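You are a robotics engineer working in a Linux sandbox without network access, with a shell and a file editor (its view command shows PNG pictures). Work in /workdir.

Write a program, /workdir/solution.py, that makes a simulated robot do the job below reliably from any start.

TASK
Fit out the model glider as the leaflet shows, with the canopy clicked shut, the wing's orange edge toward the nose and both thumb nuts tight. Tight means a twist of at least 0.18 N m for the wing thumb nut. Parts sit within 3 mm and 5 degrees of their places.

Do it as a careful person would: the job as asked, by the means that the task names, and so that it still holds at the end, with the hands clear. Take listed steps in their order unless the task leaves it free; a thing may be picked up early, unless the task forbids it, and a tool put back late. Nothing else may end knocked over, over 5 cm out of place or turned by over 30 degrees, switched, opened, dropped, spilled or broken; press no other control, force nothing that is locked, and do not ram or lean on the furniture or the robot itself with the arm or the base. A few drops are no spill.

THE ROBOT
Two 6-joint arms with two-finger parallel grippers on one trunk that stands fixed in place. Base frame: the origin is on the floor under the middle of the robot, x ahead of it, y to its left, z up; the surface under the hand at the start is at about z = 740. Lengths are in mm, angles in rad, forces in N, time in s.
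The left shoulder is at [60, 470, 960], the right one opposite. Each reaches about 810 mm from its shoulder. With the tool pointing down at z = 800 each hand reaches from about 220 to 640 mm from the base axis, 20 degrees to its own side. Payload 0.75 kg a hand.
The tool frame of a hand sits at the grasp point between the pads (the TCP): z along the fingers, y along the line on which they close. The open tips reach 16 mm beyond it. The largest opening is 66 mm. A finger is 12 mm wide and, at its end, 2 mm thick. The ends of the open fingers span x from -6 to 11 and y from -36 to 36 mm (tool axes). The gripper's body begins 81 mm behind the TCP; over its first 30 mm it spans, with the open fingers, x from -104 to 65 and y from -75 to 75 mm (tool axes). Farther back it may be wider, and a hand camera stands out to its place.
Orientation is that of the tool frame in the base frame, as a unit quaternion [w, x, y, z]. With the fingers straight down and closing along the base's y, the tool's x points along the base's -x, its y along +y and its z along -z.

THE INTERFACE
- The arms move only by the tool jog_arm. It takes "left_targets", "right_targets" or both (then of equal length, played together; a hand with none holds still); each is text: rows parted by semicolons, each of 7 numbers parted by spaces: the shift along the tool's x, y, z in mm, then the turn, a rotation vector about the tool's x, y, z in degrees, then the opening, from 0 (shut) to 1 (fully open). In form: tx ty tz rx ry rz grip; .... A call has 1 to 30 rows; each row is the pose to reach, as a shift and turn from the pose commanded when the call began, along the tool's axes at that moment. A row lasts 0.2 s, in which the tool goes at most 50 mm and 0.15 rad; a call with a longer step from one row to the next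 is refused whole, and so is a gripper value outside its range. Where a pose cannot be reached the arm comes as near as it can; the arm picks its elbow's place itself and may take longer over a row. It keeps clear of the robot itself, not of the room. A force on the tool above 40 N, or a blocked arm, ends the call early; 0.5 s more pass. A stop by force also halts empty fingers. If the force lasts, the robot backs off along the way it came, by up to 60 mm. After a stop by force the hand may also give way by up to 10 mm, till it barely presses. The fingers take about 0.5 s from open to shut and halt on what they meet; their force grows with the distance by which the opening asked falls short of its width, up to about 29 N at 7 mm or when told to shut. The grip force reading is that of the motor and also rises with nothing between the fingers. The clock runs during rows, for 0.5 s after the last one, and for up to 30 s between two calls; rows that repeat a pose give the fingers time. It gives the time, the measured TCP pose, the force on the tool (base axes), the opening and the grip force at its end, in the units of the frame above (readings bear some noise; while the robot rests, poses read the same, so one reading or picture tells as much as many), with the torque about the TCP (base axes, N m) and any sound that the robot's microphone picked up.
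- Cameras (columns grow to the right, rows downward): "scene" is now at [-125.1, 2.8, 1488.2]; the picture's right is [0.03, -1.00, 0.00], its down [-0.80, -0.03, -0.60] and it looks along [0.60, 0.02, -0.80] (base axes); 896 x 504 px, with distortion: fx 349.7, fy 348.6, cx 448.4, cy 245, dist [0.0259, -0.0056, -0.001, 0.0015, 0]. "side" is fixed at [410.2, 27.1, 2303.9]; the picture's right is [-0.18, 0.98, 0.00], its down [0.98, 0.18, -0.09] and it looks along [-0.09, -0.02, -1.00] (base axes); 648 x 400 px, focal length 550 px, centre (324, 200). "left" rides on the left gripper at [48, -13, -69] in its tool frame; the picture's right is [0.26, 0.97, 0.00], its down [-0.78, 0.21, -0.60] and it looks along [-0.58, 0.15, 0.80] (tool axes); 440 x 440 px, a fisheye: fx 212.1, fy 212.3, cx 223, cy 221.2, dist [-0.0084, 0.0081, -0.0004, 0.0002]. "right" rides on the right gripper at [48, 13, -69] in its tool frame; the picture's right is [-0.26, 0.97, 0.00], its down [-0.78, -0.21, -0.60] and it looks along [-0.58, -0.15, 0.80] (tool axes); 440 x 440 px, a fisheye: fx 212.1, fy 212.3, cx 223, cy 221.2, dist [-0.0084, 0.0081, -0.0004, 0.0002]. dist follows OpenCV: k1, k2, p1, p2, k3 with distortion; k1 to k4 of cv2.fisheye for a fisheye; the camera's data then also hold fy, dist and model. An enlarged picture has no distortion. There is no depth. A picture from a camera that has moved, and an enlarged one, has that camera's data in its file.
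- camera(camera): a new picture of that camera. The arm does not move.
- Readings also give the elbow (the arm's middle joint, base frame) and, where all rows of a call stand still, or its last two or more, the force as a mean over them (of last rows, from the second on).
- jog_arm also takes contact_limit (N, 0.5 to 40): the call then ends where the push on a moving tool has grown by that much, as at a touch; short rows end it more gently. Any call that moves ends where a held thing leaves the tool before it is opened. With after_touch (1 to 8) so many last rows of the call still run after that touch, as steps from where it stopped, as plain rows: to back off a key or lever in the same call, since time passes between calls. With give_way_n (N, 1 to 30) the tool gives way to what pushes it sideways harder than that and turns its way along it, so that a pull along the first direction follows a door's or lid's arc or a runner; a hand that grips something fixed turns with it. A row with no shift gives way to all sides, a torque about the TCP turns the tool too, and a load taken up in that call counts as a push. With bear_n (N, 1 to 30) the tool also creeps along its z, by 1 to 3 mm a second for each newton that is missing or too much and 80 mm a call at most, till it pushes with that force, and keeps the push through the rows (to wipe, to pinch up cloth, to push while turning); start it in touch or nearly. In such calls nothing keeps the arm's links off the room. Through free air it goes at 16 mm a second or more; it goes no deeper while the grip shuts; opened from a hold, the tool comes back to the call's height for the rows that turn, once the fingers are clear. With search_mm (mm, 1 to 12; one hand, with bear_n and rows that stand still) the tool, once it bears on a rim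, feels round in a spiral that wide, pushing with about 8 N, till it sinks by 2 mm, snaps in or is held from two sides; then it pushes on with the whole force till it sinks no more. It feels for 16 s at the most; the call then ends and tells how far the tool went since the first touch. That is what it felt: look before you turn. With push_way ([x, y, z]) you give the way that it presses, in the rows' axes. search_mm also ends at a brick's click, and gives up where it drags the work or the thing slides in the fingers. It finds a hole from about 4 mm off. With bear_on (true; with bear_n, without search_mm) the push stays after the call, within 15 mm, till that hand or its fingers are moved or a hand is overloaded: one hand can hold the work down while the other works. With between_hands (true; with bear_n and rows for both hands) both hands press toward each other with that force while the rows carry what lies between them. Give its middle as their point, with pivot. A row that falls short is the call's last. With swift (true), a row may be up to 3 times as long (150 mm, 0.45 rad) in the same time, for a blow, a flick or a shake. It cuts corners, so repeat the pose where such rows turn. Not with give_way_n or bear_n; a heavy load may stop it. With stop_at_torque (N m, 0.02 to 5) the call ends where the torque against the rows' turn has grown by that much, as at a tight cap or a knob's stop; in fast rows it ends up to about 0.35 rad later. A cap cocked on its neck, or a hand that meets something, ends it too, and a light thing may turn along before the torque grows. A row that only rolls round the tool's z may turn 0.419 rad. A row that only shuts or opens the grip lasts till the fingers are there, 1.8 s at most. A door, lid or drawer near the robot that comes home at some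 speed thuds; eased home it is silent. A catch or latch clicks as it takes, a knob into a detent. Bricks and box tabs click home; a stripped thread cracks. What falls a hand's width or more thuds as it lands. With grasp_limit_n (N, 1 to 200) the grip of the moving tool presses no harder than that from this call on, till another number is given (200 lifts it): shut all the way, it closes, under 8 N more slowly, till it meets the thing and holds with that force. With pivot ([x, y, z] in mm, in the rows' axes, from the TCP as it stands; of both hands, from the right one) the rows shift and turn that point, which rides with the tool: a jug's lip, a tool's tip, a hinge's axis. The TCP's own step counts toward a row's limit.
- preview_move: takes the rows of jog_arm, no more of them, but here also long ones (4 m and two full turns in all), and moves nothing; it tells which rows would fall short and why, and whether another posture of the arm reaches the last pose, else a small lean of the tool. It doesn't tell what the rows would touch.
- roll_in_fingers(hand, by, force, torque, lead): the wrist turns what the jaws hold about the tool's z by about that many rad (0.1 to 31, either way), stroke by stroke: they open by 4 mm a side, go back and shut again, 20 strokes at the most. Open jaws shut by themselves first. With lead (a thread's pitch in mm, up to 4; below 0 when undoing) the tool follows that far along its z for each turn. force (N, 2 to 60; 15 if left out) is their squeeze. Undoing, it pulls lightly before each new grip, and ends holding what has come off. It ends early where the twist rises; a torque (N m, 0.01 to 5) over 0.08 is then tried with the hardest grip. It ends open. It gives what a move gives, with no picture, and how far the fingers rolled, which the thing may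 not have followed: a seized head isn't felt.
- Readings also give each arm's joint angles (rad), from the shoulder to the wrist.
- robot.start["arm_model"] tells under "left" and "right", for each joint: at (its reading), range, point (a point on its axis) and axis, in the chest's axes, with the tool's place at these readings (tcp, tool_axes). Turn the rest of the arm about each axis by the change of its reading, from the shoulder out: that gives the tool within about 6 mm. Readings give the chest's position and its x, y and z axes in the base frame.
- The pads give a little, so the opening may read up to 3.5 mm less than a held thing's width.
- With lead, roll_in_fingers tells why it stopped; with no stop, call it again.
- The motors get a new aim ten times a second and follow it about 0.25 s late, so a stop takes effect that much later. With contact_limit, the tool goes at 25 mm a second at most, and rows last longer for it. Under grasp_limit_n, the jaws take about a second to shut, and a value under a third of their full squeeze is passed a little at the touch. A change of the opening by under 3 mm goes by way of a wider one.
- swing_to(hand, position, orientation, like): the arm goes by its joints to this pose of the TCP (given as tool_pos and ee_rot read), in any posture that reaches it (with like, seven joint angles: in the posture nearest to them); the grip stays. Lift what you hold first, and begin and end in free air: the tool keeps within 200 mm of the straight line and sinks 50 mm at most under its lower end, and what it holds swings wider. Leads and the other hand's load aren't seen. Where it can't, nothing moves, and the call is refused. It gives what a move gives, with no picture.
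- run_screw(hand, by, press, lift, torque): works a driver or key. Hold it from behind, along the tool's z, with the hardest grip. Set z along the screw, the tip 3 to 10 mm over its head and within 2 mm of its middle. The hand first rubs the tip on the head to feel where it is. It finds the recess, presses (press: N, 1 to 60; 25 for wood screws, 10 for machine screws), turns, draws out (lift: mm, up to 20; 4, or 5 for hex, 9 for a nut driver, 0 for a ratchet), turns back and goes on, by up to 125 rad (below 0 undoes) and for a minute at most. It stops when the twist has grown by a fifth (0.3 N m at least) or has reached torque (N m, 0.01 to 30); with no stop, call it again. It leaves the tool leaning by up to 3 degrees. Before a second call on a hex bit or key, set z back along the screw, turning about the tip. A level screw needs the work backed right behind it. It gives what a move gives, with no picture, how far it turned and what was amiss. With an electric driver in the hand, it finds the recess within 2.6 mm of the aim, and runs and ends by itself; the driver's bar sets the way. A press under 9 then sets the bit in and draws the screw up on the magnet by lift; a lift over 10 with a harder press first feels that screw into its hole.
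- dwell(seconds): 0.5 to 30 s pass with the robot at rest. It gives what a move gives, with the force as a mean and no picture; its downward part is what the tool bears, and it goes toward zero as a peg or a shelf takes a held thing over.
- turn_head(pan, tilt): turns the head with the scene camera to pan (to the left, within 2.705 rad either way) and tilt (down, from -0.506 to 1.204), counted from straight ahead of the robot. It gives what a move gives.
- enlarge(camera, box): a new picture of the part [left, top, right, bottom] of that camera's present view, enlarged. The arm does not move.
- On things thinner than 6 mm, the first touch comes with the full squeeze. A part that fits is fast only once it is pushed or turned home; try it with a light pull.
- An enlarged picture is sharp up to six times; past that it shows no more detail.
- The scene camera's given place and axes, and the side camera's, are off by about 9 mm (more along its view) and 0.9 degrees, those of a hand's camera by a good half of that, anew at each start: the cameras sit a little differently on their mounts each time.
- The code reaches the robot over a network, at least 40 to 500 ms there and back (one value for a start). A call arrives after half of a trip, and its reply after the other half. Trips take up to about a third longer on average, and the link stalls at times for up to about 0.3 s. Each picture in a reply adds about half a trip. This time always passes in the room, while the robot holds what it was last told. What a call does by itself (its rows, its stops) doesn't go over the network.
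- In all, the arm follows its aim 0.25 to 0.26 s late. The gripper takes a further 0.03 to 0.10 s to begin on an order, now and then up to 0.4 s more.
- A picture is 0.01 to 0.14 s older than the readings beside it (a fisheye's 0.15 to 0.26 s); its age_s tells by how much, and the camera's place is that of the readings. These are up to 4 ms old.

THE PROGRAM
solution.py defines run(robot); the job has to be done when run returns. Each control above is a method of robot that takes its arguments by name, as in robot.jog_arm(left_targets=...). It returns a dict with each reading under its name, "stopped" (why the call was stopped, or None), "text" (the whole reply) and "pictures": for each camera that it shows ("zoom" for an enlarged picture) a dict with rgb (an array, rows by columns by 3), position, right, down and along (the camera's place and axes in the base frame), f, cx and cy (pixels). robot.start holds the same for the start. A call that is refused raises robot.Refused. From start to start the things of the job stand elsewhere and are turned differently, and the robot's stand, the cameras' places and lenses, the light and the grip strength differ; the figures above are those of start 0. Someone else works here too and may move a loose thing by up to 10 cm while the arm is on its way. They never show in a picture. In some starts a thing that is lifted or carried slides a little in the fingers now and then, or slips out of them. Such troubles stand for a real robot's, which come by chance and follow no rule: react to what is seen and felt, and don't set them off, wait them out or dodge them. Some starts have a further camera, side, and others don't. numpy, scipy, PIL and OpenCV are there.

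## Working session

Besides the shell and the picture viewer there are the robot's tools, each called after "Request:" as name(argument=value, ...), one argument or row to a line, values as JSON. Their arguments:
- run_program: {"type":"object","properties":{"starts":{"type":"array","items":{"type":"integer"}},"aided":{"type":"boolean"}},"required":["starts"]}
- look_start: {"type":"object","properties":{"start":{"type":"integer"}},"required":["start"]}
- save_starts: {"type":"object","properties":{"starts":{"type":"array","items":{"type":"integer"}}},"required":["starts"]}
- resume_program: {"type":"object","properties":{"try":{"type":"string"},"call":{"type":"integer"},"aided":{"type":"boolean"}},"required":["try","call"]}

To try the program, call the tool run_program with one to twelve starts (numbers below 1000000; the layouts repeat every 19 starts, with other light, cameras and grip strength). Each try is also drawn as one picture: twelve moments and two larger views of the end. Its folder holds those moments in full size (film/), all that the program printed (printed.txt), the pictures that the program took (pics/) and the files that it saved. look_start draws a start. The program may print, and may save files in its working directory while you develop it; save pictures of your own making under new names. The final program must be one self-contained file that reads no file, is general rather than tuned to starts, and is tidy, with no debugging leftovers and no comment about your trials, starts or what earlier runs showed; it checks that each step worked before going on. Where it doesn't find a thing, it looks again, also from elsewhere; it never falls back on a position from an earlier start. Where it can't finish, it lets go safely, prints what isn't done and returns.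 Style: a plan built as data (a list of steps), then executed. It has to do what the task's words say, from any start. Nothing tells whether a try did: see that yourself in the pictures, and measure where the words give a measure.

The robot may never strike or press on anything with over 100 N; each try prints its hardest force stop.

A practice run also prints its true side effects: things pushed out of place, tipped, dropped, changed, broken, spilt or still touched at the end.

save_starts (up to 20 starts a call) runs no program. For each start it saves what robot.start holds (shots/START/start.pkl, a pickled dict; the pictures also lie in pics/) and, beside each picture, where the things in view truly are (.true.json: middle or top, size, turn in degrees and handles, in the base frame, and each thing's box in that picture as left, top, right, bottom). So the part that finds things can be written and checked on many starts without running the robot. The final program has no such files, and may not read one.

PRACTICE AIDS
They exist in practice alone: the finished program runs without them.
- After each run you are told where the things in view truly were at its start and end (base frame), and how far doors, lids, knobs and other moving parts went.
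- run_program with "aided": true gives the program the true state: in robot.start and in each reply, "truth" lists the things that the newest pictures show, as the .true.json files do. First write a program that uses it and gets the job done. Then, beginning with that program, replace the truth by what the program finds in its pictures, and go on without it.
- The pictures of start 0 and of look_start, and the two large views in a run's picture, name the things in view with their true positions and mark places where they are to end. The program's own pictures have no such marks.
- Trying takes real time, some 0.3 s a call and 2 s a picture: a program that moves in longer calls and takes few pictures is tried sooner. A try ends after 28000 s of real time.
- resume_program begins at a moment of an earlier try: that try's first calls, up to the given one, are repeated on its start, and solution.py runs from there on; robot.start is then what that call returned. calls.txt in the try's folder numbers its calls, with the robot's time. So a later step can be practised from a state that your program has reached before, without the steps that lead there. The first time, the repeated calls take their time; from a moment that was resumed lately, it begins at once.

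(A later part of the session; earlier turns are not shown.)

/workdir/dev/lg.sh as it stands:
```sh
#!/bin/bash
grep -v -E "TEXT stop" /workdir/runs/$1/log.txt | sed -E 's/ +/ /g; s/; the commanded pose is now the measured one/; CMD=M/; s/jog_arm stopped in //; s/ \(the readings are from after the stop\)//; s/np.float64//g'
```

```bash
cd /workdir && cat src/j_skills.py
```

```text
# ---------------------------------------------------------------- picking up and setting down

ELBOW_ROOM = Shape(("table", box(-60, 60, -60, 60, 0, 10)))


def check_hold(hand):
    """Notes it if the part has left the fingers."""
    if hand.holding and hand.gap < max(2.0, 0.5 * hand.held_gap):
        part, hand.holding = hand.holding, None
        part.lose(hand.pose()[:3, 3])
        raise Trouble(f"the {part.name} slipped out of the fingers")


def way_up(T):
    """The steepest direction in which fingers at a pose can leave a thing without brushing it."""
    return unit(Z - T[2, 1] * T[:3, 1])


def pick_up(world, part, route):
    """Takes a part into the hand. Tells whether it did; if not, the part is to be planned for anew."""
    hand, planned, width = route.hand, part.T, route.grasp.width
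    part.tried.append(route.pick)
    make_way_for(world, hand)
    travel(world, hand, shift(HOVER * way_up(route.pick)) @ route.pick, opening=FULL_GAP, rest=1)
    if not confirm(world, hand, part) or part.kind.differ(part.T, planned, 12, 7):
        return False
    part.T = part.kind.nearest(part.T, planned)
    target, relief = part.T @ inverse(planned) @ route.pick, world.relief(part)
    opening, up = widest_opening(relief, target, width), way_up(target)
    target = shift(np.clip(0.5 - relief.clearance(target[None], (width, opening))[0], 0, 3) * up) @ target
    above = min(np.ptp(apply(part.T, part.shape.corners)[:, 2]) + 4, 28)
    if hand.go(shift(above * up) @ target, step=12, opening=opening, rest=1):
        raise Trouble(f"something is in the way above the {part.name}")
    hand.settle(shift(above * up) @ target, up, 1.8, 2)
    if hand.go(shift(1.5 * up) @ target, step=7, rest=1):
        raise Trouble(f"something is in the way beside the {part.name}")
    world.look(hand)
    hand.settle(target, unit(target[:3, 1]), 1.0, 3)
    hand.grip(0)
    if not width - 5 < hand.gap < width + 3:
        hand.grip(opening)
        hand.go(shift(HOVER * up) @ hand.pose(), step=12)
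        return False
    T, on_peg = hand.pose(), part.name == "nose" and apply(part.T, part.shape.corners)[:, 2].min() > 12
    hand.holding, hand.held_gap, part.seat, part.tried = part, hand.gap, None, []
    # The fingers push the part to the middle between them.
    hand.hold = inverse(T) @ part.T
    hand.hold[1, 3] -= (inverse(T) @ target)[1, 3]
    if on_peg:
        hand.go(shift(30 * part.T[:3, 2]) @ T, step=5, free=False)
    hand.go(raised(hand.pose(), 30), step=10)
    check_hold(hand)
    return True


def let_go(world, hand):
    """Opens the fingers and draws them away."""
    opening = widest_opening(world.relief(), hand.pose(), hand.gap + 2)
    part, hand.holding = hand.holding, None
    part.T = hand.pose() @ hand.hold
    hand.grip(opening)
    hand.go(shift(45 * way_up(hand.pose())) @ hand.pose(), step=10)
    hand.grip(FULL_GAP)


def set_down(world, hand, wish=None):
    """Puts the held part down on the board, as wished if that can be done."""
    part, relief = hand.holding, world.relief()
    world.look(hand)
    goal = None if wish is None else plan_place(hand, wish[None], 0, relief)
    if goal is None:
        goal = plan_place(hand, *staging_poses(part.kind, relief), relief)
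    if goal is None:
        goal = plan_place(hand, poses_as_held(hand, relief), 0, relief)
    if goal is None:
        raise Trouble(f"there is no way to put the {part.name} down")
    travel(world, hand, raised(goal, 25) @ inverse(hand.hold), rest=1)
    check_hold(hand)
    world.look(hand)
    hand.go(raised(goal, 4) @ inverse(hand.hold), step=7, rest=1)
    hand.settle(raised(goal, 2) @ inverse(hand.hold), X, 1.2, 2)
    hand.creep(raised(goal, -1) @ inverse(hand.hold), X, free=False)
    hand.relax()
    let_go(world, hand)
    part.T = goal


def hard_to_get_at(world, part):
    return part.T is not None and pick_cost(world, part, world.relief(part)) > MARGINAL


def get_at(world, part):
    """Looks closely at a part that is hard to pick up, and moves aside a loose neighbour that is to blame."""
    if not confirm(world, aim_camera(world, part.middle(), 70), part) or not hard_to_get_at(world, part):
        return
    neighbours = [other for other in world.parts if other is not part and other.T is not None and not other.seat
                  and np.linalg.norm(other.middle() - part.middle()) < other.kind.radius + 130]
    costs = [max(pick_cost(world, part, world.relief(part, other)), pick_cost(world, other, world.relief(other))) for other in neighbours]
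    if min(costs, default=np.inf) < MARGINAL:
        other = neighbours[int(np.argmin(costs))]
        put_aside(world, other, Relief(world.standing(other) + [Body(ELBOW_ROOM, shift(part.middle()))], world.base))


def fetch(world, seat):
    """Gets a part into a hand in such a way that it can go to its seat. Returns the hand."""
    for number in range(12):
        goals = world.seat_pose(seat, seat.rest)[None]
        hand, staging = next((h for h in world.hands.values() if h.holding), None), None
        if not hand:
            loose = [part for part in world.parts if part.name == seat.name and not part.seat]
            find_parts(world, loose)
            if number % 3 == 0 and all(hard_to_get_at(world, part) for part in loose):
                get_at(world, loose[0])
                find_parts(world, loose)
            helping = [prop_cost(world, world.other(each), seat) / 3 for each in world.hands.values()]
            routes = [(route, part) for part in loose for route in [plan_route(world, part, goals, helping)] if route]
            if not routes:
                raise Trouble(f"no hand can bring the {seat.name} to its place")
            route, part = min(routes, key=lambda r: r[0].cost)
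            if not pick_up(world, part, route):
                continue
            hand, staging = route.hand, route.staging
        if staging is None and hand.holding.name == seat.name and plan_place(hand, goals, 0, world.relief()) is not None:
            return hand
        set_down(world, hand, staging)
    raise Trouble(f"can't get hold of the {seat.name}")


# ---------------------------------------------------------------- pressing with the fingertips

def pressing_poses(points):
    return np.vstack([shift(point) @ ATTITUDES for point in points])


def prop_spots(world, seat):
    spots = apply(world.fuselage.T, [(0, along, 0) for along in seat.props])
    return np.c_[spots[:, :2], floors(world, spots, DECK + 40)]


def prop_cost(world, hand, seat):
    """What it costs a hand to hold the glider down while a part goes into a seat."""
    return working_cost(hand, raised(pressing_poses(prop_spots(world, seat)), 9), 0, world.relief()).min() if seat.props else 0


def press_on(world, points, hands, force, busy=None):
    """Presses shut fingertips on the best of some points of the glider. Returns the hand.

    Busy is the other hand with the poses that it needs.
    """
    relief, poses = world.relief(), pressing_poses(points)
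    costs = np.array([working_cost(hand, raised(poses, 9), 0, relief) + 0.1 * np.abs(hand.calibration.joints(poses) - hand.joints).max(1)
                      for hand in hands])
    if busy:
        some = np.isfinite(costs[0])
        costs[0, some] += np.maximum(*[crowding(hands[0], raised(poses[some], height), *busy) for height in (0, 45)]) if some.any() else 0
    if not np.isfinite(costs.min()):
        raise Trouble("no hand can reach the place to press on")
    number, attitude = np.unravel_index(costs.argmin(), costs.shape)
    hand, target = hands[number], inverse(world.fuselage.T) @ poses[attitude]
    if not busy:
        make_way_for(world, hand)
    travel(world, hand, raised(world.fuselage.T @ target, 25), relief, opening=0, rest=1)
    world.look(hand)
    hand.go(raised(world.fuselage.T @ target, 4), step=7, rest=1)
    hand.settle(raised(world.fuselage.T @ target, 3), within=2.0, tries=2)
    hand.creep(raised(world.fuselage.T @ target, -3), free=False)
    for _ in range(7):
        if hand.resistance(-Z) > force or hand.push(-Z, 4):
            break
    world.disturb()
    return hand


def lift_off(hand):
    hand.relax()
    hand.go(raised(hand.pose(), 40), step=10)
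    hand.grip(FULL_GAP)


# ---------------------------------------------------------------- fitting

class Mating:
    """A held part on its way into a seat. Its progress is told by how far out of the seat it is.

    The allowance makes up for a sideways drift that the hand has shown on its last stretch.
    """

    def __init__(self, world, hand, seat):
        self.world, self.hand, self.seat, self.part = world, hand, seat, hand.holding
        goal = world.seat_pose(seat, seat.rest)
        self.alike = inverse(goal) @ plan_place(hand, goal[None], 0, world.relief())
        self.allowance = np.zeros(2)

    def way(self):
        return self.world.seat_pose(self.seat)[:3, 2]

    def target(self, out):
        return self.world.seat_pose(self.seat, out) @ shift(*self.allowance, 0) @ self.alike @ inverse(self.hand.hold)

    def offset(self):
        """Where the part is, in the axes of its seat."""
        return (inverse(self.world.seat_pose(self.seat)) @ self.hand.held_pose() @ inverse(self.alike))[:3, 3]

    def out(self):
        return self.offset()[2]

    def inside(self):
        return -5 < self.out() < self.seat.depth - 2.5 and np.linalg.norm(self.offset()[:2]) < 2.5

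    def tilt(self):
        return angle_between((self.hand.held_pose() @ inverse(self.alike))[:3, 2], self.way())

    def look(self):
        check_hold(self.hand)
        self.world.look(self.hand)

    def check_prospects(self):
        """Makes sure that the glider is in sight and that the part, as it is held now, can go in."""
        if self.world.seen is not None and self.world.seen < 0.22:
            raise Trouble("the glider isn't where it was")
        target = self.target(max(self.seat.rest, self.seat.depth - 5))
        if (joint_room(self.hand.calibration.joints(target)) < -0.09 or self.hand.hold_support < 0.25
                or self.world.relief().clearance(target[None], self.hand.gap)[0] < -4):
            raise Trouble(f"the {self.part.name} has slid in the fingers")

    def approach(self):
        travel(self.world, self.hand, raised(self.target(self.seat.depth + 9), 12), rest=1)
        self.look()
        self.check_prospects()

    def line_up(self):
        """Brings the part up to the mouth of its seat, by sight."""
        hand = self.hand
        for _ in range(4):
            hand.go(self.target(self.seat.depth + 6), step=7, rest=1)
            hand.settle(self.target(self.seat.depth + 4), self.way(), 1.5, 1)
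            self.look()
            self.check_prospects()
            if np.linalg.norm(hand.miss(self.target(self.seat.depth + 4), self.way())[0]) < 4.5:
                break
        hand.settle(self.target(self.seat.depth + 2), self.way(), 0.9, 4)

    def try_mouth(self):
        self.hand.creep(self.target(self.seat.depth - 5), self.way(), free=False)
        if self.out() > self.seat.depth - 3 and np.linalg.norm(self.offset()[:2]) < 2:
            self.hand.push(-self.way(), 4)
        self.world.disturb(0.7, 0.4)

    def feel_for_mouth(self, width):
        self.hand.seek(-self.way(), width)
        self.world.disturb()

    def back_off(self):
        self.hand.go(shift(max(self.seat.depth + 8 - self.out(), 2) * self.way()) @ self.hand.pose(), step=5, rest=1)

    def enter(self):
        """Brings the part through the mouth of its seat: by sight, and by feel if that fails."""
        for width in (4, 4, 5, 5, 6, 6):
            self.line_up()
            self.try_mouth()
            self.look()
            drift = self.offset()[:2]
            if not self.inside() and np.linalg.norm(drift) < width + 0.5:
                self.feel_for_mouth(width)
                self.look()
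            if self.inside():
                self.allowance = np.zeros(2)
                return
            self.allowance = np.clip(self.allowance - 0.6 * drift, -4, 4)
            self.back_off()
        raise Trouble(f"the {self.part.name} won't go into its place")

    def push_home(self):
        """Pushes the part on till it is seen to be home, or till it goes no further."""
        hand, seat, way = self.hand, self.seat, self.way()
        for _ in range(3):
            if self.tilt() > 4 * DEG:
                hand.go(self.target(self.out() + 1), step=2, free=False, rest=1)
                self.world.disturb()
                self.look()
            start = self.out()
            for _ in range(4):
                if self.out() < seat.rest + 1 or hand.resistance(-way) > 18:
                    break
                hand.push(-way, min(self.out() - seat.rest, 10))
            if seat.overrun:
                hand.push(-way, seat.overrun)
            self.world.disturb(2.5)
            self.look()
            if self.out() < seat.rest + 1.3 or self.out() > start - 0.7:
                break
        hand.relax()

    def release(self):
        let_go(self.world, self.hand)
        self.part.T, self.part.seat = self.world.seat_pose(self.seat) @ self.alike, self.seat
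        self.world.disturb()


def insert(world, hand, seat):
    """Puts the held part into its seat, with the other hand holding the glider down if the seat asks for that."""
    mating, helper = Mating(world, hand, seat), None
    mating.approach()
    try:
        if seat.props:
            needed = np.array([mating.target(0), hand.pose(), raised(mating.target(0), 50)])
            helper = press_on(world, prop_spots(world, seat), [world.other(hand)], 17, (hand, needed))
        mating.enter()
        mating.push_home()
        mating.release()
    except Trouble:
        if hand.holding:
            mating.back_off()
        raise
    finally:
        if helper:
            lift_off(helper)


def measure_seating(world, hand, part):
    """Looks at a fitted part. Returns how well it is seen, and how far it is out of its seat, beside it and turned."""
    view = world.look(hand)
    home, seat = part.T, part.seat
    close = world.zoom(hand, view, part.middle(), min(part.kind.radius + 18, 90))
    axes, results = world.seat_pose(seat), []
    for out in np.linspace(0, seat.depth, 4):
        part.T = shift(out * axes[:3, 2]) @ home
        support = world.fit_part(part, close, spread((0.5, 0.5, 3), (1.5, 1.5, 1), axes), (16, 6, 3))
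        results.append((support, part.T))
    support, measured = max(results, key=lambda r: r[0])
    off, turned = twist_between(home @ shift(part.kind.centre), measured @ shift(part.kind.centre)).reshape(2, 3) @ axes[:3, :3]
    part.T = home
    return Seating(min(support, world.seen or 1), off[2], np.linalg.norm(off[:2]), np.linalg.norm(turned[:2] if part.kind.round else turned) / DEG, measured)


Seating = namedtuple("Seating", "support out beside turned T")


def canopy_is_shut(world):
    return [sound for sound in world.sounds if sound in ("snap", "pop")][-1:] == ["snap"]


def secure(world, hand, part):
    """Checks that a fitted part is home, from a second side if in doubt, and presses it home if it isn't."""
    seat, presses, viewpoints, outs = part.seat, 0, [], []
    while True:
        seen, slack = measure_seating(world, hand, part), 1.9 if presses or viewpoints else 1.5
        in_line = seen.support > 0.3 and seen.beside < 2.5 and seen.turned < 8
        if in_line:
            outs.append(seen.out)
            home = np.mean(outs) < seat.rest + slack + 0.5 if part.name == "nut" else np.mean(outs) < slack and seen.turned < 4.5
            if home and (part.name != "canopy" or canopy_is_shut(world)):
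                return
        if in_line and seat.spot and presses < 2:
            spot = apply(world.seat_pose(seat, max(seen.out, 0)), seat.spot)
            hand = press_on(world, [spot], list(world.hands.values()), 20 if part.name == "canopy" else 8)
            lift_off(hand)
            presses, outs = presses + 1, []
        elif not viewpoints:
            viewpoints.append(hand.calibration.camera(hand.joints)[:3, 3])
            hand = aim_camera(world, part.middle(), 70, unlike=viewpoints)
        else:
            break
    part.T, part.seat = seen.T, None
    if seen.support <= 0.3:
        part.lose(part.middle())
    raise Trouble(f"the {part.name} isn't in its place")


def occupant(world, seat):
    """The part in a seat, if there is one. A part that was lost close by may have dropped into it."""
    for part in world.parts:
        if part.seat is seat:
            return part
    home = world.seat_pose(seat)
    for part in world.parts:
        if part.name == seat.name and part.T is None and np.linalg.norm(part.last_seen[:2] - home[:2, 3]) < 60:
            hand = aim_camera(world, apply(home, part.kind.centre), 70)
            part.T, part.seat = world.seat_pose(seat), seat
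            if measure_seating(world, hand, part).support > SURE:
                return part
            part.lose(part.last_seen)
    return None


def fit_to_seat(world, seat):
    part = occupant(world, seat)
    if part:
        hand = aim_camera(world, part.middle(), 70)
    else:
        hand = fetch(world, seat)
        part = hand.holding
        insert(world, hand, seat)
    secure(world, hand, part)


def put_aside(world, part, relief):
    """Tries once to move a loose part to a spot on the board that is free in a relief."""
    spots, costs = staging_poses(part.kind, relief)
    route = plan_route(world, part, spots)
    if route and pick_up(world, part, route):
        set_down(world, route.hand, plan_place(route.hand, spots, costs, relief))


def relief_with(world, to_come, *but):
    """The relief as it will be when some bodies have been added about where they are meant to be."""
    return Relief(world.standing(*but) + [Body(body.shape, shift(x, y, 0) @ body.T) for body in to_come for x in (-10, 10) for y in (-15, 15)],
                  world.base)


def clear_the_way(world, to_come):
    """Moves the loose nuts and sensors that would be hard to get at once some bodies are in place."""
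    for part in [p for p in world.parts if p.name in ("nut", "sensor") and not p.seat]:
        for _ in range(4):
            find_parts(world, [part])
            later = relief_with(world, to_come, part)
            if pick_cost(world, part, later) <= pick_cost(world, part, world.relief(part)) + 1.2:
                break
            put_aside(world, part, later)


# ---------------------------------------------------------------- sliding the glider on its stand

# Fingers astride the canopy, on the widest line of the hull.
HULL_GRIPS = np.array([shift(0, along, AXIS - 3) @ turn(Z, yaw * DEG) @ turn(Y, np.pi + lean * DEG)
                       for along in (60, 90, 120) for yaw in (90, 270) for lean in np.arange(-45, 46, 7.5)])
HULL_WIDTH = 47.6
STAND_RIM = skin(frustum((-55, 55, -80, 120, 2), (-55, 55, -80, 120, 3)), 8) + TIP[:3, 3]
# How far from its shoulder a hand can turn a nut while upright, set a sensor in with ease, and hold the glider down.
REACH = dict(nut=545, sensor=630, prop=680)


def slide_path(start, goal):
    return np.array([nudge(start, twist_between(start, goal) * share) for share in np.linspace(0, 1, 9)])


def glider_at(world, T):
    return [Body(body.shape, T @ inverse(world.fuselage.T) @ body.T) for body in world.glider()]


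def hull_costs(world, poses):
    """For each pose of the glider, each hand and each grip, what it costs to hold the hull."""
    crowded = tightness(world.relief().clearance(world.fuselage.T @ HULL_GRIPS, FULL_GAP)) + HULL_GRIPS[:, 1, 3] / 100
    return np.array([[strain(hand, T @ HULL_GRIPS) + crowded for hand in world.hands.values()] for T in poses])


def plan_slide(world, goal):
    """The hand and the grip with which to slide the glider toward a pose, and how far they get it."""
    path = slide_path(world.fuselage.T, goal)
    costs = hull_costs(world, path)
    costs = costs[0] + np.maximum.accumulate(costs)[3:] + np.linspace(8, 0, len(path) - 3)[:, None, None]
    if not np.isfinite(costs.min()):
        raise Trouble("no hand can slide the glider")
    leg, number, grip = np.unravel_index(costs.argmin(), costs.shape)
    return list(world.hands.values())[number], HULL_GRIPS[grip], path[3 + leg]


def is_near(T, goal, shift_mm, turn_deg):
    miss = twist_between(T, goal)
    return np.linalg.norm(miss[:3]) < shift_mm and abs(miss[5]) < turn_deg * DEG


def drag_glider(world, hand, grip, goal):
    """Grips the hull and slides the glider over the board to about a pose."""
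    make_way_for(world, hand)
    travel(world, hand, raised(world.fuselage.T @ grip, 60), opening=FULL_GAP, rest=1)
    world.look(hand)
    hand.go(world.fuselage.T @ grip, step=7, rest=1)
    hand.settle(world.fuselage.T @ grip, within=1.5, tries=2)
    hand.grip(0)
    if not HULL_WIDTH - 5 < hand.gap < HULL_WIDTH + 3:
        raise Trouble("the fingers missed the hull")
    grip, aim = inverse(world.fuselage.T) @ hand.pose(), goal
    for _ in range(3):
        hand.go(*(slide_path(world.fuselage.T, aim)[1:] @ grip), step=5, free=False, rest=1)
        world.move_glider(levelled(hand.pose() @ inverse(grip)))
        world.disturb(4, 3)
        world.look(hand)
        grip = shift(0, 0, grip[2, 3] - hand.pose()[2, 3]) @ inverse(world.fuselage.T) @ hand.pose()
        if is_near(world.fuselage.T, goal, 10, 5):
            break
        most = np.array([25, 25, 0, 0, 0, 0.3])
        aim = nudge(goal, np.clip(twist_between(world.fuselage.T, goal), -most, most))
    hand.relax()
    hand.grip(FULL_GAP)
    hand.go(raised(hand.pose(), 60), step=10)
    world.disturb(2, 1)
    find_glider(world)


def slide_glider(world, goal):
    """Slides the glider to about a pose, with one hand after the other if it is far."""
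    for _ in range(4):
        drag_glider(world, *plan_slide(world, goal))
        if is_near(world.fuselage.T, goal, 25, 10):
            return
    raise Trouble("the glider doesn't slide to where it should")


def reach_cost(world, T, seats):
    """How hard it is to fill some seats when the glider is at a pose."""
    shoulders = apply(world.base, list(SHOULDER.values()))[:, :2]
    loose = [part.last_seen if part.T is None else part.middle() for part in world.parts if not part.seat]
    distant = np.linalg.norm(shoulders - np.mean(loose, axis=0)[:2], axis=1) if loose else np.zeros(2)

    def overreach(points, job):
        distances = np.linalg.norm(apply(T, points)[:, None, :2] - shoulders, axis=2).min(0)
        return (np.clip(distances - REACH[job], 0, None) / 30) ** 2

    return sum((overreach([seat.T[:3, 3]], seat.name) + 1.5 * (distant > distant.min())
                + (overreach([(0, along, 0) for along in seat.props], "prop")[::-1] if seat.props else 0)).min() for seat in seats)


def handiest_place(world, seats):
    """The pose of the glider that is best for filling some seats, counting the bother of sliding it there."""
    here, fixtures = world.fuselage.T, Relief([world.board], world.base)
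    places = [shift(x, y, 0) @ world.glider_home @ turn(Z, yaw * DEG)
              for x, y, yaw in itertools.product((0, -10, -20), range(-150, 151, 30), range(-24, 25, 12))]
    places = [T for T in places if fixtures.above(slide_path(here, T)[2:], STAND_RIM, 0).min() > 0]
    holds, options = hull_costs(world, [here, world.glider_home] + places), [(reach_cost(world, here, seats), here)]
    for T, hold in zip(places, holds[2:]):
        # The glider goes only where one grip takes it, and one grip takes it back.
        grips = np.maximum(holds[:2], hold).min((1, 2))
        if grips.max() < MARGINAL:
            away = twist_between(world.glider_home, T)
            options.append((reach_cost(world, T, seats) + 1.5 + abs(away[1]) / 150 + abs(away[5]) / 0.7 + 0.3 * grips.mean(), T))
    options = [T for _, T in sorted(options, key=lambda o: o[0])]
    # Loose parts that the glider is in the way of must come free.
    covered = [part for part in world.parts if not part.seat and hard_to_get_at(world, part) and pick_cost(world, part, fixtures) < MARGINAL]
    return next((T for T in options if all(pick_cost(world, part, Relief([world.board] + glider_at(world, T), world.base))
                                           < pick_cost(world, part, fixtures) + 1 for part in covered)), options[0])


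def bring_within_reach(world, *seats):
    """Slides the glider to a handier place if that is worth it."""
    goal = handiest_place(world, seats)
    if goal is not world.fuselage.T:
        clear_the_way(world, glider_at(world, goal))
        slide_glider(world, goal)


def put_glider_back(world):
    """Slides the glider back if it doesn't stand about where it stood at first."""
    if not is_near(world.fuselage.T, world.glider_home, 25, 14):
        slide_glider(world, world.glider_home)
```

```bash
cd /workdir && dev/lg.sh 022_start172 | grep -E "=====|TROUBLE|measure_seating|push_home|turn_nut|plan_route|plan_slide|handiest|slide_glider|put_aside|relocate" | cut -c1-220 | head -150
```

```text
[0 0] ===== find the kit
[14 27] ===== see where the parts lie
[38 72] ===== put the ballast in its pocket
[38 72] plan_route ballast 3.36 left z [.38 -.60 -.71] w 24 stage None
[52 97] TROUBLE Trouble('the ballast slipped out of the fingers')
[66 119] plan_route ballast 6.66 left z [.22 .13 -.97] w 24 stage [-38 200 13][1.00 .00 .00]
[96 167] plan_route ballast 3.27 left z [-.00 -.71 -.71] w 24 stage None
[126 213] push_home [0.4 -0.5 0.3] rot [0.1 0.5 0] F [-0.4 -0.2 -1.4]
[132 219] measure_seating ballast sup 0.56 out 0.3 beside 0.5 turned 0.9
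[132 219] ===== put the battery in its pocket
[132 219] plan_route battery 5.63 left z [.00 .00 -1.00] w 26 stage [-50 220 0][.00 .00 1.00]
[160 266] plan_route battery 2.62 left z [.00 -.50 -.87] w 26 stage None
[193 312] push_home [0 -0.4 0] rot [-0.1 0.4 0] F [-4.5 4.6 -1.5]
[199 318] measure_seating battery sup 0.65 out -0.2 beside 0.1 turned 0.3
[199 318] ===== put the logger in its pocket
[199 318] plan_route logger 10.17 left z [.12 -.60 -.79] w 26 stage [-78.5 231.5 14][.00 1.00 .00]
[227 368] plan_route logger 4.33 right z [.50 .50 -.71] w 26 stage None
[259 425] push_home [0 -0.1 0.7] rot [-0.2 0.5 0.1] F [5.9 3.3 -0.6]
[265 431] measure_seating logger sup 0.59 out 0.6 beside 0.1 turned 1.0
[265 431] ===== click the canopy shut
[265 431] plan_route canopy 1.18 left z [.07 .49 -.87] w 40 stage None
[269 442] plan_route canopy 1.03 left z [.09 .38 -.92] w 40 stage None
[307 508] push_home [-0.5 0.2 -0.4] rot [0.1 -0.2 0.4] F [1.8 -1.3 -0.2]
[313 514] measure_seating canopy sup 0.68 out -0.3 beside 0.1 turned 0.5
[313 514] ===== push the nose onto its peg
[313 514] plan_route nose 0.27 left z [-.00 -.26 -.97] w 32 stage None
[382 616] push_home [0.5 0.4 0.6] rot [-0.3 -0.6 0.9] F [2.4 -2.4 -1]
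[392 629] measure_seating nose sup 0.73 out 0.2 beside 0.1 turned 0.7
[392 629] ===== see that the canopy is still shut
[392 629] ===== make room for tail and wing
[392 629] plan_route sensor 0.07 right z [.13 .01 -.99] w 17 stage None
[417 678] put_aside sensor [-70 -260 18] up[.00 .00 1.00] 10s
[417 678] ===== put the tailplane on its pins
[417 678] plan_route tailplane 0.39 right z [-.00 .00 -1.00] w 46 stage None
[459 742] push_home [0.3 0.3 1.2] rot [0.1 0.8 0.1] F [-1.2 -0.5 -0.7]
[469 755] measure_seating tailplane sup 0.70 out 0.2 beside 0.1 turned 0.7
[469 755] ===== push the fin on
[469 755] plan_route fin 0.48 right z [.00 .00 -1.00] w 13 stage None
[515 832] push_home [0.6 0.3 -0.3] rot [0.5 0.1 0.2] F [4.6 1.4 0.9]
[525 845] measure_seating fin sup 0.67 out 0.4 beside 0.4 turned 0.5
[525 845] ===== put the wing on its studs
[525 845] plan_route wing 0.73 right z [.00 .38 -.92] w 56 stage None
[537 869] TROUBLE Trouble('the right hand was stopped on its way (stopped in row 8 (right hand): the held thing left the tool; CMD=M)')
[547 881] plan_route wing 0.75 right z [.01 .38 -.92] w 56 stage None
[579 934] push_home [-0.8 0.3 9.1] rot [-1.3 0.1 0] F [-0.7 -0.9 -0.4]
[585 940] measure_seating wing sup 0.69 out -0.7 beside 0.5 turned 0.3
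[585 940] ===== bring the far wing within reach
[585 940] handiest_place False [-20.8 -30.3 0 0 0 -24]
[585 940] plan_slide [-20.8 -30.3 0 0 0 -24] right [0 60 54.7] [.00 .38 -.92] leg [-20.8 -30.3 0 0 0 -24]
[601 972] slide_glider [-0.7 8.3 0 0 0 2.4]
[601 972] ===== put the far thumb nut on
[601 972] plan_route nut 0.36 right z [.26 -.03 -.97] w 25.5 stage None
[601 972] plan_route nut 0.06 right z [-.13 .01 -.99] w 25.5 stage None
[636 1025] push_home [-0.2 -0.4 5.1] rot [0.1 -0.2 -0.3] F [4.2 1.9 1.3]
[642 1031] measure_seating nut sup 0.65 out 5.2 beside 0.2 turned 0.4
[642 1031] ===== tighten the far thumb nut
[647 1043] measure_seating nut sup 0.65 out 5.5 beside 0.1 turned 0.4
[658 1074] turn_nut out 5.51 angle 270 twist 0.00 friction 0.17
[661 1075] measure_seating nut sup 0.02 out 16.2 beside 0.1 turned 0.1
[661 1075] TROUBLE Trouble("the nut isn't on its stud")
[669 1087] handiest_place True [-20.9 -20 0 0 0.1 -21.4]
[673 1091] measure_seating nut sup 0.02 out 4.8 beside 0.0 turned 0.0
[677 1095] measure_seating nut sup 0.03 out 0.6 beside 0.1 turned 0.2
[757 1250] TROUBLE Trouble("can't find the nut")
[766 1266] handiest_place True [-21 -19.8 0 -0.1 0.1 -21.3]
[770 1271] measure_seating nut sup 0.02 out 0.6 beside 0.1 turned 0.1
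[774 1275] measure_seating nut sup 0.03 out 0.7 beside 0.1 turned 0.1
[829 1389] plan_route nut 0.36 right z [.26 -.03 -.97] w 25.5 stage None
[829 1389] plan_route nut 9.35 right z [-.19 .50 -.84] w 25.5 stage [-15.3 -394.7 12.9][1.00 .00 .00]
[881 1487] push_home [-0.6 -1.1 4.9] rot [-0.7 1.2 0.2] F [-2 -0.7 -3.1]
[887 1493] measure_seating nut sup 0.67 out 4.7 beside 0.7 turned 0.6
[892 1505] measure_seating nut sup 0.57 out 5.2 beside 0.4 turned 0.4
[901 1523] turn_nut out 5.22 angle 98 twist 0.00 friction 0.16
[904 1525] measure_seating nut sup 0.59 out 5.5 beside 0.5 turned 0.3
[912 1542] turn_nut out 5.45 angle 98 twist 0.00 friction 0.16
[915 1543] measure_seating nut sup 0.59 out 5.5 beside 0.4 turned 0.3
[920 1557] turn_nut out 5.55 angle 98 twist 0.00 friction 0.16
[923 1558] measure_seating nut sup 0.58 out 5.2 beside 0.5 turned 0.4
[931 1575] turn_nut out 5.18 angle 98 twist 0.00 friction 0.15
[934 1576] measure_seating nut sup 0.58 out 5.1 beside 0.3 turned 0.4
[942 1594] turn_nut out 5.09 angle 98 twist 0.00 friction 0.16
[945 1595] measure_seating nut sup 0.58 out 4.9 beside 0.4 turned 0.4
[953 1614] turn_nut out 4.9 angle 98 twist 0.00 friction 0.16
[956 1615] measure_seating nut sup 0.59 out 4.7 beside 0.4 turned 0.5
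[964 1632] turn_nut out 4.72 angle 98 twist 0.00 friction 0.15
[967 1633] measure_seating nut sup 0.59 out 4.4 beside 0.3 turned 0.4
[975 1652] turn_nut out 4.41 angle 98 twist 0.00 friction 0.15
[978 1653] measure_seating nut sup 0.58 out 3.9 beside 0.3 turned 0.3
[986 1671] turn_nut out 3.94 angle 98 twist 0.00 friction 0.15
[989 1672] measure_seating nut sup 0.56 out 4.1 beside 0.4 turned 0.5
[994 1686] turn_nut out 4.08 angle 98 twist 0.00 friction 0.14
[997 1688] measure_seating nut sup 0.56 out 4.1 beside 0.3 turned 0.3
[1005 1706] turn_nut out 4.1 angle 98 twist 0.00 friction 0.14
[1008 1707] measure_seating nut sup 0.57 out 3.8 beside 0.4 turned 0.4
[1015 1724] turn_nut out 3.78 angle 98 twist 0.00 friction 0.14
[1018 1725] measure_seating nut sup 0.57 out 3.6 beside 0.5 turned 0.5
[1026 1743] turn_nut out 3.59 angle 98 twist 0.00 friction 0.14
[1029 1744] measure_seating nut sup 0.58 out 3.6 beside 0.5 turned 0.5
[1035 1759] turn_nut out 3.56 angle 98 twist 0.00 friction 0.14
[1038 1761] measure_seating nut sup 0.57 out 3.1 beside 0.5 turned 0.4
[1046 1777] turn_nut out 3.09 angle 98 twist 0.00 friction 0.14
[1049 1779] measure_seating nut sup 0.60 out 2.9 beside 0.5 turned 0.5
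[1057 1795] turn_nut out 2.93 angle 98 twist 0.00 friction 0.14
[1060 1797] measure_seating nut sup 0.58 out 2.6 beside 0.5 turned 0.5
[1068 1814] turn_nut out 2.63 angle 98 twist 0.00 friction 0.14
[1071 1815] measure_seating nut sup 0.60 out 2.3 beside 0.5 turned 0.4
[1079 1833] turn_nut out 2.32 angle 98 twist 0.00 friction 0.14
[1082 1834] measure_seating nut sup 0.62 out 2.1 beside 0.4 turned 0.4
[1090 1852] turn_nut out 2.06 angle 98 twist 0.00 friction 0.14
[1093 1853] measure_seating nut sup 0.61 out 1.9 beside 0.4 turned 0.4
[1101 1870] turn_nut out 1.86 angle 98 twist 0.00 friction 0.14
[1104 1872] measure_seating nut sup 0.63 out 1.5 beside 0.4 turned 0.4
[1112 1889] turn_nut out 1.51 angle 98 twist 0.00 friction 0.14
[1115 1890] measure_seating nut sup 0.63 out 1.3 beside 0.4 turned 0.4
[1123 1909] turn_nut out 1.28 angle 98 twist 0.00 friction 0.14
[1126 1910] measure_seating nut sup 0.63 out 1.1 beside 0.4 turned 0.5
[1134 1934] turn_nut out 1.07 angle 98 twist 0.00 friction 0.14
[1137 1935] measure_seating nut sup 0.66 out 0.7 beside 0.4 turned 0.4
[1145 1958] turn_nut out 0.68 angle 98 twist 0.00 friction 0.14
[1148 1959] measure_seating nut sup 0.69 out 0.5 beside 0.3 turned 0.3
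[1164 1988] turn_nut out 0.52 angle 38 twist 0.28 friction 0.14
[1167 1989] measure_seating nut sup 0.68 out 0.4 beside 0.4 turned 0.3
[1169 1994] ===== put the near thumb nut on
[1169 1994] plan_route nut 10.61 right z [-.02 .39 -.92] w 25.5 stage [-4.7 -394.7 12.9][1.00 .00 .00]
[1219 2096] plan_route nut 7.93 right z [.13 .19 -.97] w 25.5 stage [-4.7 -394.7 12.9][1.00 .00 .00]
[1244 2148] plan_route nut 2.07 right z [.35 .35 -.87] w 25.5 stage None
[1278 2200] push_home [0.1 0.5 5] rot [0.5 -0.2 0.2] F [0.7 1.9 -0.2]
[1284 2206] measure_seating nut sup 0.61 out 4.8 beside 0.4 turned 0.1
[1284 2206] ===== tighten the near thumb nut
[1288 2213] measure_seating nut sup 0.60 out 5.5 beside 0.4 turned 0.4
[1299 2247] turn_nut out 5.49 angle 270 twist 0.00 friction 0.14
[1302 2248] measure_seating nut sup 0.56 out 5.7 beside 0.3 turned 0.2
[1312 2278] turn_nut out 5.24 angle 270 twist 0.00 friction 0.14
[1315 2279] measure_seating nut sup 0.58 out 5.0 beside 0.4 turned 0.1
[1322 2306] turn_nut out 4.99 angle 270 twist 0.00 friction 0.14
[1325 2307] measure_seating nut sup 0.59 out 4.2 beside 0.3 turned 0.2
[1335 2337] turn_nut out 4.17 angle 270 twist 0.00 friction 0.14
[1338 2338] measure_seating nut sup 0.58 out 3.5 beside 0.2 turned 0.1
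[1346 2364] turn_nut out 3.51 angle 270 twist 0.00 friction 0.14
[1349 2365] measure_seating nut sup 0.59 out 2.9 beside 0.1 turned 0.2
[1359 2393] turn_nut out 2.92 angle 270 twist 0.00 friction 0.14
[1362 2395] measure_seating nut sup 0.60 out 1.9 beside 0.2 turned 0.2
[1372 2424] turn_nut out 1.93 angle 270 twist 0.00 friction 0.14
[1375 2426] measure_seating nut sup 0.62 out 1.1 beside 0.2 turned 0.2
[1386 2466] turn_nut out 1.12 angle 270 twist 0.00 friction 0.14
[1389 2468] measure_seating nut sup 0.65 out 0.4 beside 0.2 turned 0.3
[1408 2517] turn_nut out 0.42 angle 270 twist 0.28 friction 0.14
[1411 2518] measure_seating nut sup 0.68 out -0.2 beside 0.2 turned 0.4
[1413 2523] ===== bring the wingtips within reach
[1413 2523] handiest_place True [-35.7 -23.6 0 -0.1 0.1 -26]
```

```bash
cd /workdir && dev/lg.sh 022_start172 | awk -F'[][ ]' '$2>=640 && $2<=680' | cut -c1-260 | head -70; ls runs/022_start172 | head -40
```

```text
[641 1031] see r d [0.2 0.1 0.1 0 -0.1 0] fus [-21.7 -21.8 -21.6] sup 0.65
[642 1031] measure_seating nut sup 0.65 out 5.2 beside 0.2 turned 0.4
[642 1031] ===== tighten the far thumb nut
[642 1031] plan_strokes right 37 lean 0
[646 1043] see r d [0.1 0.1 0.3 0.1 0 -0.1] fus [-21.7 -21.5 -21.6] sup 0.65
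[647 1043] measure_seating nut sup 0.65 out 5.5 beside 0.1 turned 0.4
[649 1049] creep r [-0.5 0.1 -4.7 -0.7 0.9 0.2] [-11.2 -7.2 -1.9]
[650 1051] creep r [-0.2 0.3 -1.8 -0.8 1 -0.2] [-8.3 -6.3 -2.7]
[651 1052] creep r [0.9 1.2 -0.7 -0.5 0.6 -0.2] [-2 -1.9 -3.5]
[652 1054] creep r [1.1 1.2 -1.5 -0.4 0.5 -0.2] [17 12.6 -0.6]
[653 1055] grip 0.0 23.0 [17.9 -37.4 95.3]
[655 1064] twist 0.11 gap 23.0 [17.2 -30.7 104.3] yaw -0.105 [6.4 3.9 2.3]
[655 1064] twist 0.11 gap 23.0 [17.2 -30.7 104.3] yaw -0.105 [6.4 3.9 2.3]
[656 1065] grip 44.0 44.3 [16 -31.5 102.9]
[658 1074] turn_nut out 5.51 angle 270 twist 0.00 friction 0.17
[660 1075] see r d [0.3 0.2 0.1 0.1 -0.1 -0.1] fus [-21.6 -21.5 -21.5] sup 0.59
[661 1075] measure_seating nut sup 0.02 out 16.2 beside 0.1 turned 0.1
[661 1075] TROUBLE Trouble("the nut isn't on its stud")
[663 1079] grip 66.0 65.5 [-148.6 560 296.5]
[665 1082] grip 56.3 56.2 [21.5 -41.6 97.8]
[669 1087] see r d [-0.5 -0.3 -0.1 -0.1 0.1 0] fus [-20.9 -20 -21.4] sup 0.65
[669 1087] handiest_place True [-20.9 -20 0 0 0.1 -21.4]
[672 1091] see r d [-0.2 0.1 0.1 0 0 0] fus [-20.9 -19.9 -21.3] sup 0.61
[673 1091] measure_seating nut sup 0.02 out 4.8 beside 0.0 turned 0.0
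[676 1095] see r d [0.1 -0.1 -0.1 0 0 0] fus [-21.1 -19.9 -21.4] sup 0.6
[677 1095] measure_seating nut sup 0.03 out 0.6 beside 0.1 turned 0.2
[680 1100] see r d [-0.2 0 0.1 0 0 0] fus [-20.9 -19.7 -21.3] sup 0.65
calls.pkl
calls.txt
ck
film
film.png
log.txt
pics
printed.txt
solution.py
```

```bash
cd /workdir && dev/lg.sh 022_start172 | awk -F'[][ ]' '$2>=1413' | grep -E "=====|TROUBLE|measure_seating|push_home|turn_nut|plan_route|plan_slide|handiest|slide_glider|put_aside|relocate|press_on" | cut -c1-220 | head -70
```

```text
[1413 2523] ===== bring the wingtips within reach
[1413 2523] handiest_place True [-35.7 -23.6 0 -0.1 0.1 -26]
[1413 2523] ===== put the far wingtip sensor in
[1413 2523] plan_route sensor 2.0 right z [.01 .50 -.87] w 17 stage None
[1413 2523] plan_route sensor 1.46 right z [-.19 .33 -.92] w 17 stage None
[1442 2577] press_on left [22.3 55.1 111.8] z [.31 -.54 -.78] [-1.2 1.8 17.4]
[1460 2602] push_home [0.4 0.1 1.3] rot [0.2 -0.1 -0.2] F [-10.6 -5.6 -1.6]
[1469 2615] measure_seating sensor sup 0.63 out 0.9 beside 0.4 turned 0.6
[1469 2615] ===== put the near wingtip sensor in
[1469 2615] plan_route sensor 1.32 right z [-.33 .20 -.92] w 17 stage None
[1497 2674] press_on left [23.9 54.5 113.3] z [.00 -.76 -.66] [-8.6 6.1 18.6]
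[1518 2714] push_home [0.4 0.1 0.9] rot [0.8 0.9 0.4] F [2.4 2 -0.9]
[1528 2728] measure_seating sensor sup 0.55 out 1.5 beside 0.3 turned 0.3
[1533 2739] measure_seating sensor sup 0.65 out -0.6 beside 0.2 turned 0.1
[1533 2739] ===== put the glider back where it stood
[1533 2739] plan_slide [-0.8 -0.3 0 0 0 0] right [0 60 54.7] [.00 .38 -.92] leg [-0.8 -0.3 0 0 0 0]
[1555 2785] slide_glider [6.4 -5.4 0 0 0 -0.7] 5s
[1555 2785] ===== see that all has stayed in place
[1560 2793] measure_seating nose sup 0.67 out 2.1 beside 0.5 turned 0.7
[1564 2801] measure_seating nose sup 0.70 out 1.9 beside 0.1 turned 1.3
[1564 2801] TROUBLE Trouble("the nose isn't in its place")
[1573 2817] plan_route nose 0.4 left z [-.01 -.27 -.96] w 32 stage None
[1584 2839] plan_route nose None
[1584 2839] TROUBLE Trouble('no hand can bring the nose to its place')
[1599 2866] plan_route nose 1.35 left z [.23 -.12 -.97] w 32 stage None
[1604 2877] plan_route nose None
[1604 2877] TROUBLE Trouble('no hand can bring the nose to its place')
```

```bash
cd /workdir && ls runs/022_start172/pics | awk -F_ '$1>=645 && $1<=662' ; ls runs/022_start172/ck | grep -E "06[4-6]|15[6-9]|160"; sed -n 648,662p runs/022_start172/calls.txt | cut -c1-400
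```

```text
650_right.json
650_right.png
656_right.json
656_right.png
659_right.json
659_right.png
660_zoom.json
660_zoom.png
0066_rec_ballast.jpg
0642_seat_nut.jpg
0647_seat_nut.jpg
0661_seat_nut.jpg
1560_seat_nose.jpg
1564_seat_nose.jpg
1578_rec_nose.jpg
1579_rec_nose.jpg
1580_rec_nose.jpg
1584_rec_nose.jpg
1598_rec_nose.jpg
1599_con_nose.jpg
1599_rec_nose.jpg
1603_rec_nose.jpg
1604_con_nose.jpg
1604_rec_nose.jpg
con1580.pkl
con1599.pkl
con1604.pkl
look0065.pkl
look0641.pkl
look0646.pkl
look0660.pkl
look0669.pkl
look1563.pkl
look1573.pkl
look1577.pkl
look1583.pkl
look1593.pkl
look1597.pkl
look1602.pkl
rec_ballast0066.pkl
rec_nose1578.pkl
rec_nose1579.pkl
rec_nose1580.pkl
rec_nose1584.pkl
rec_nose1598.pkl
rec_nose1599.pkl
rec_nose1603.pkl
rec_nose1604.pkl
seat0642.pkl
seat0647.pkl
seat0661.pkl
seat1560.pkl
seat1564.pkl
seen0065.pkl
seen0641.pkl
seen0646.pkl
seen0660.pkl
seen0669.pkl
seen1563.pkl
seen1573.pkl
seen1577.pkl
seen1583.pkl
seen1593.pkl
seen1597.pkl
seen1602.pkl
step0642.pkl
648 1047.2 s jog_arm
649 1049.3 s jog_arm
650 1050.9 s jog_arm
651 1052.3 s jog_arm
652 1053.5 s jog_arm
653 1055.3 s jog_arm
654 1062.1 s jog_arm
655 1063.9 s jog_arm
656 1065.1 s jog_arm
657 1071.9 s jog_arm
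658 1074.0 s jog_arm
659 1075.3 s dwell
660 1075.6 s camera
661 1076.3 s enlarge
662 1078.0 s jog_arm
```

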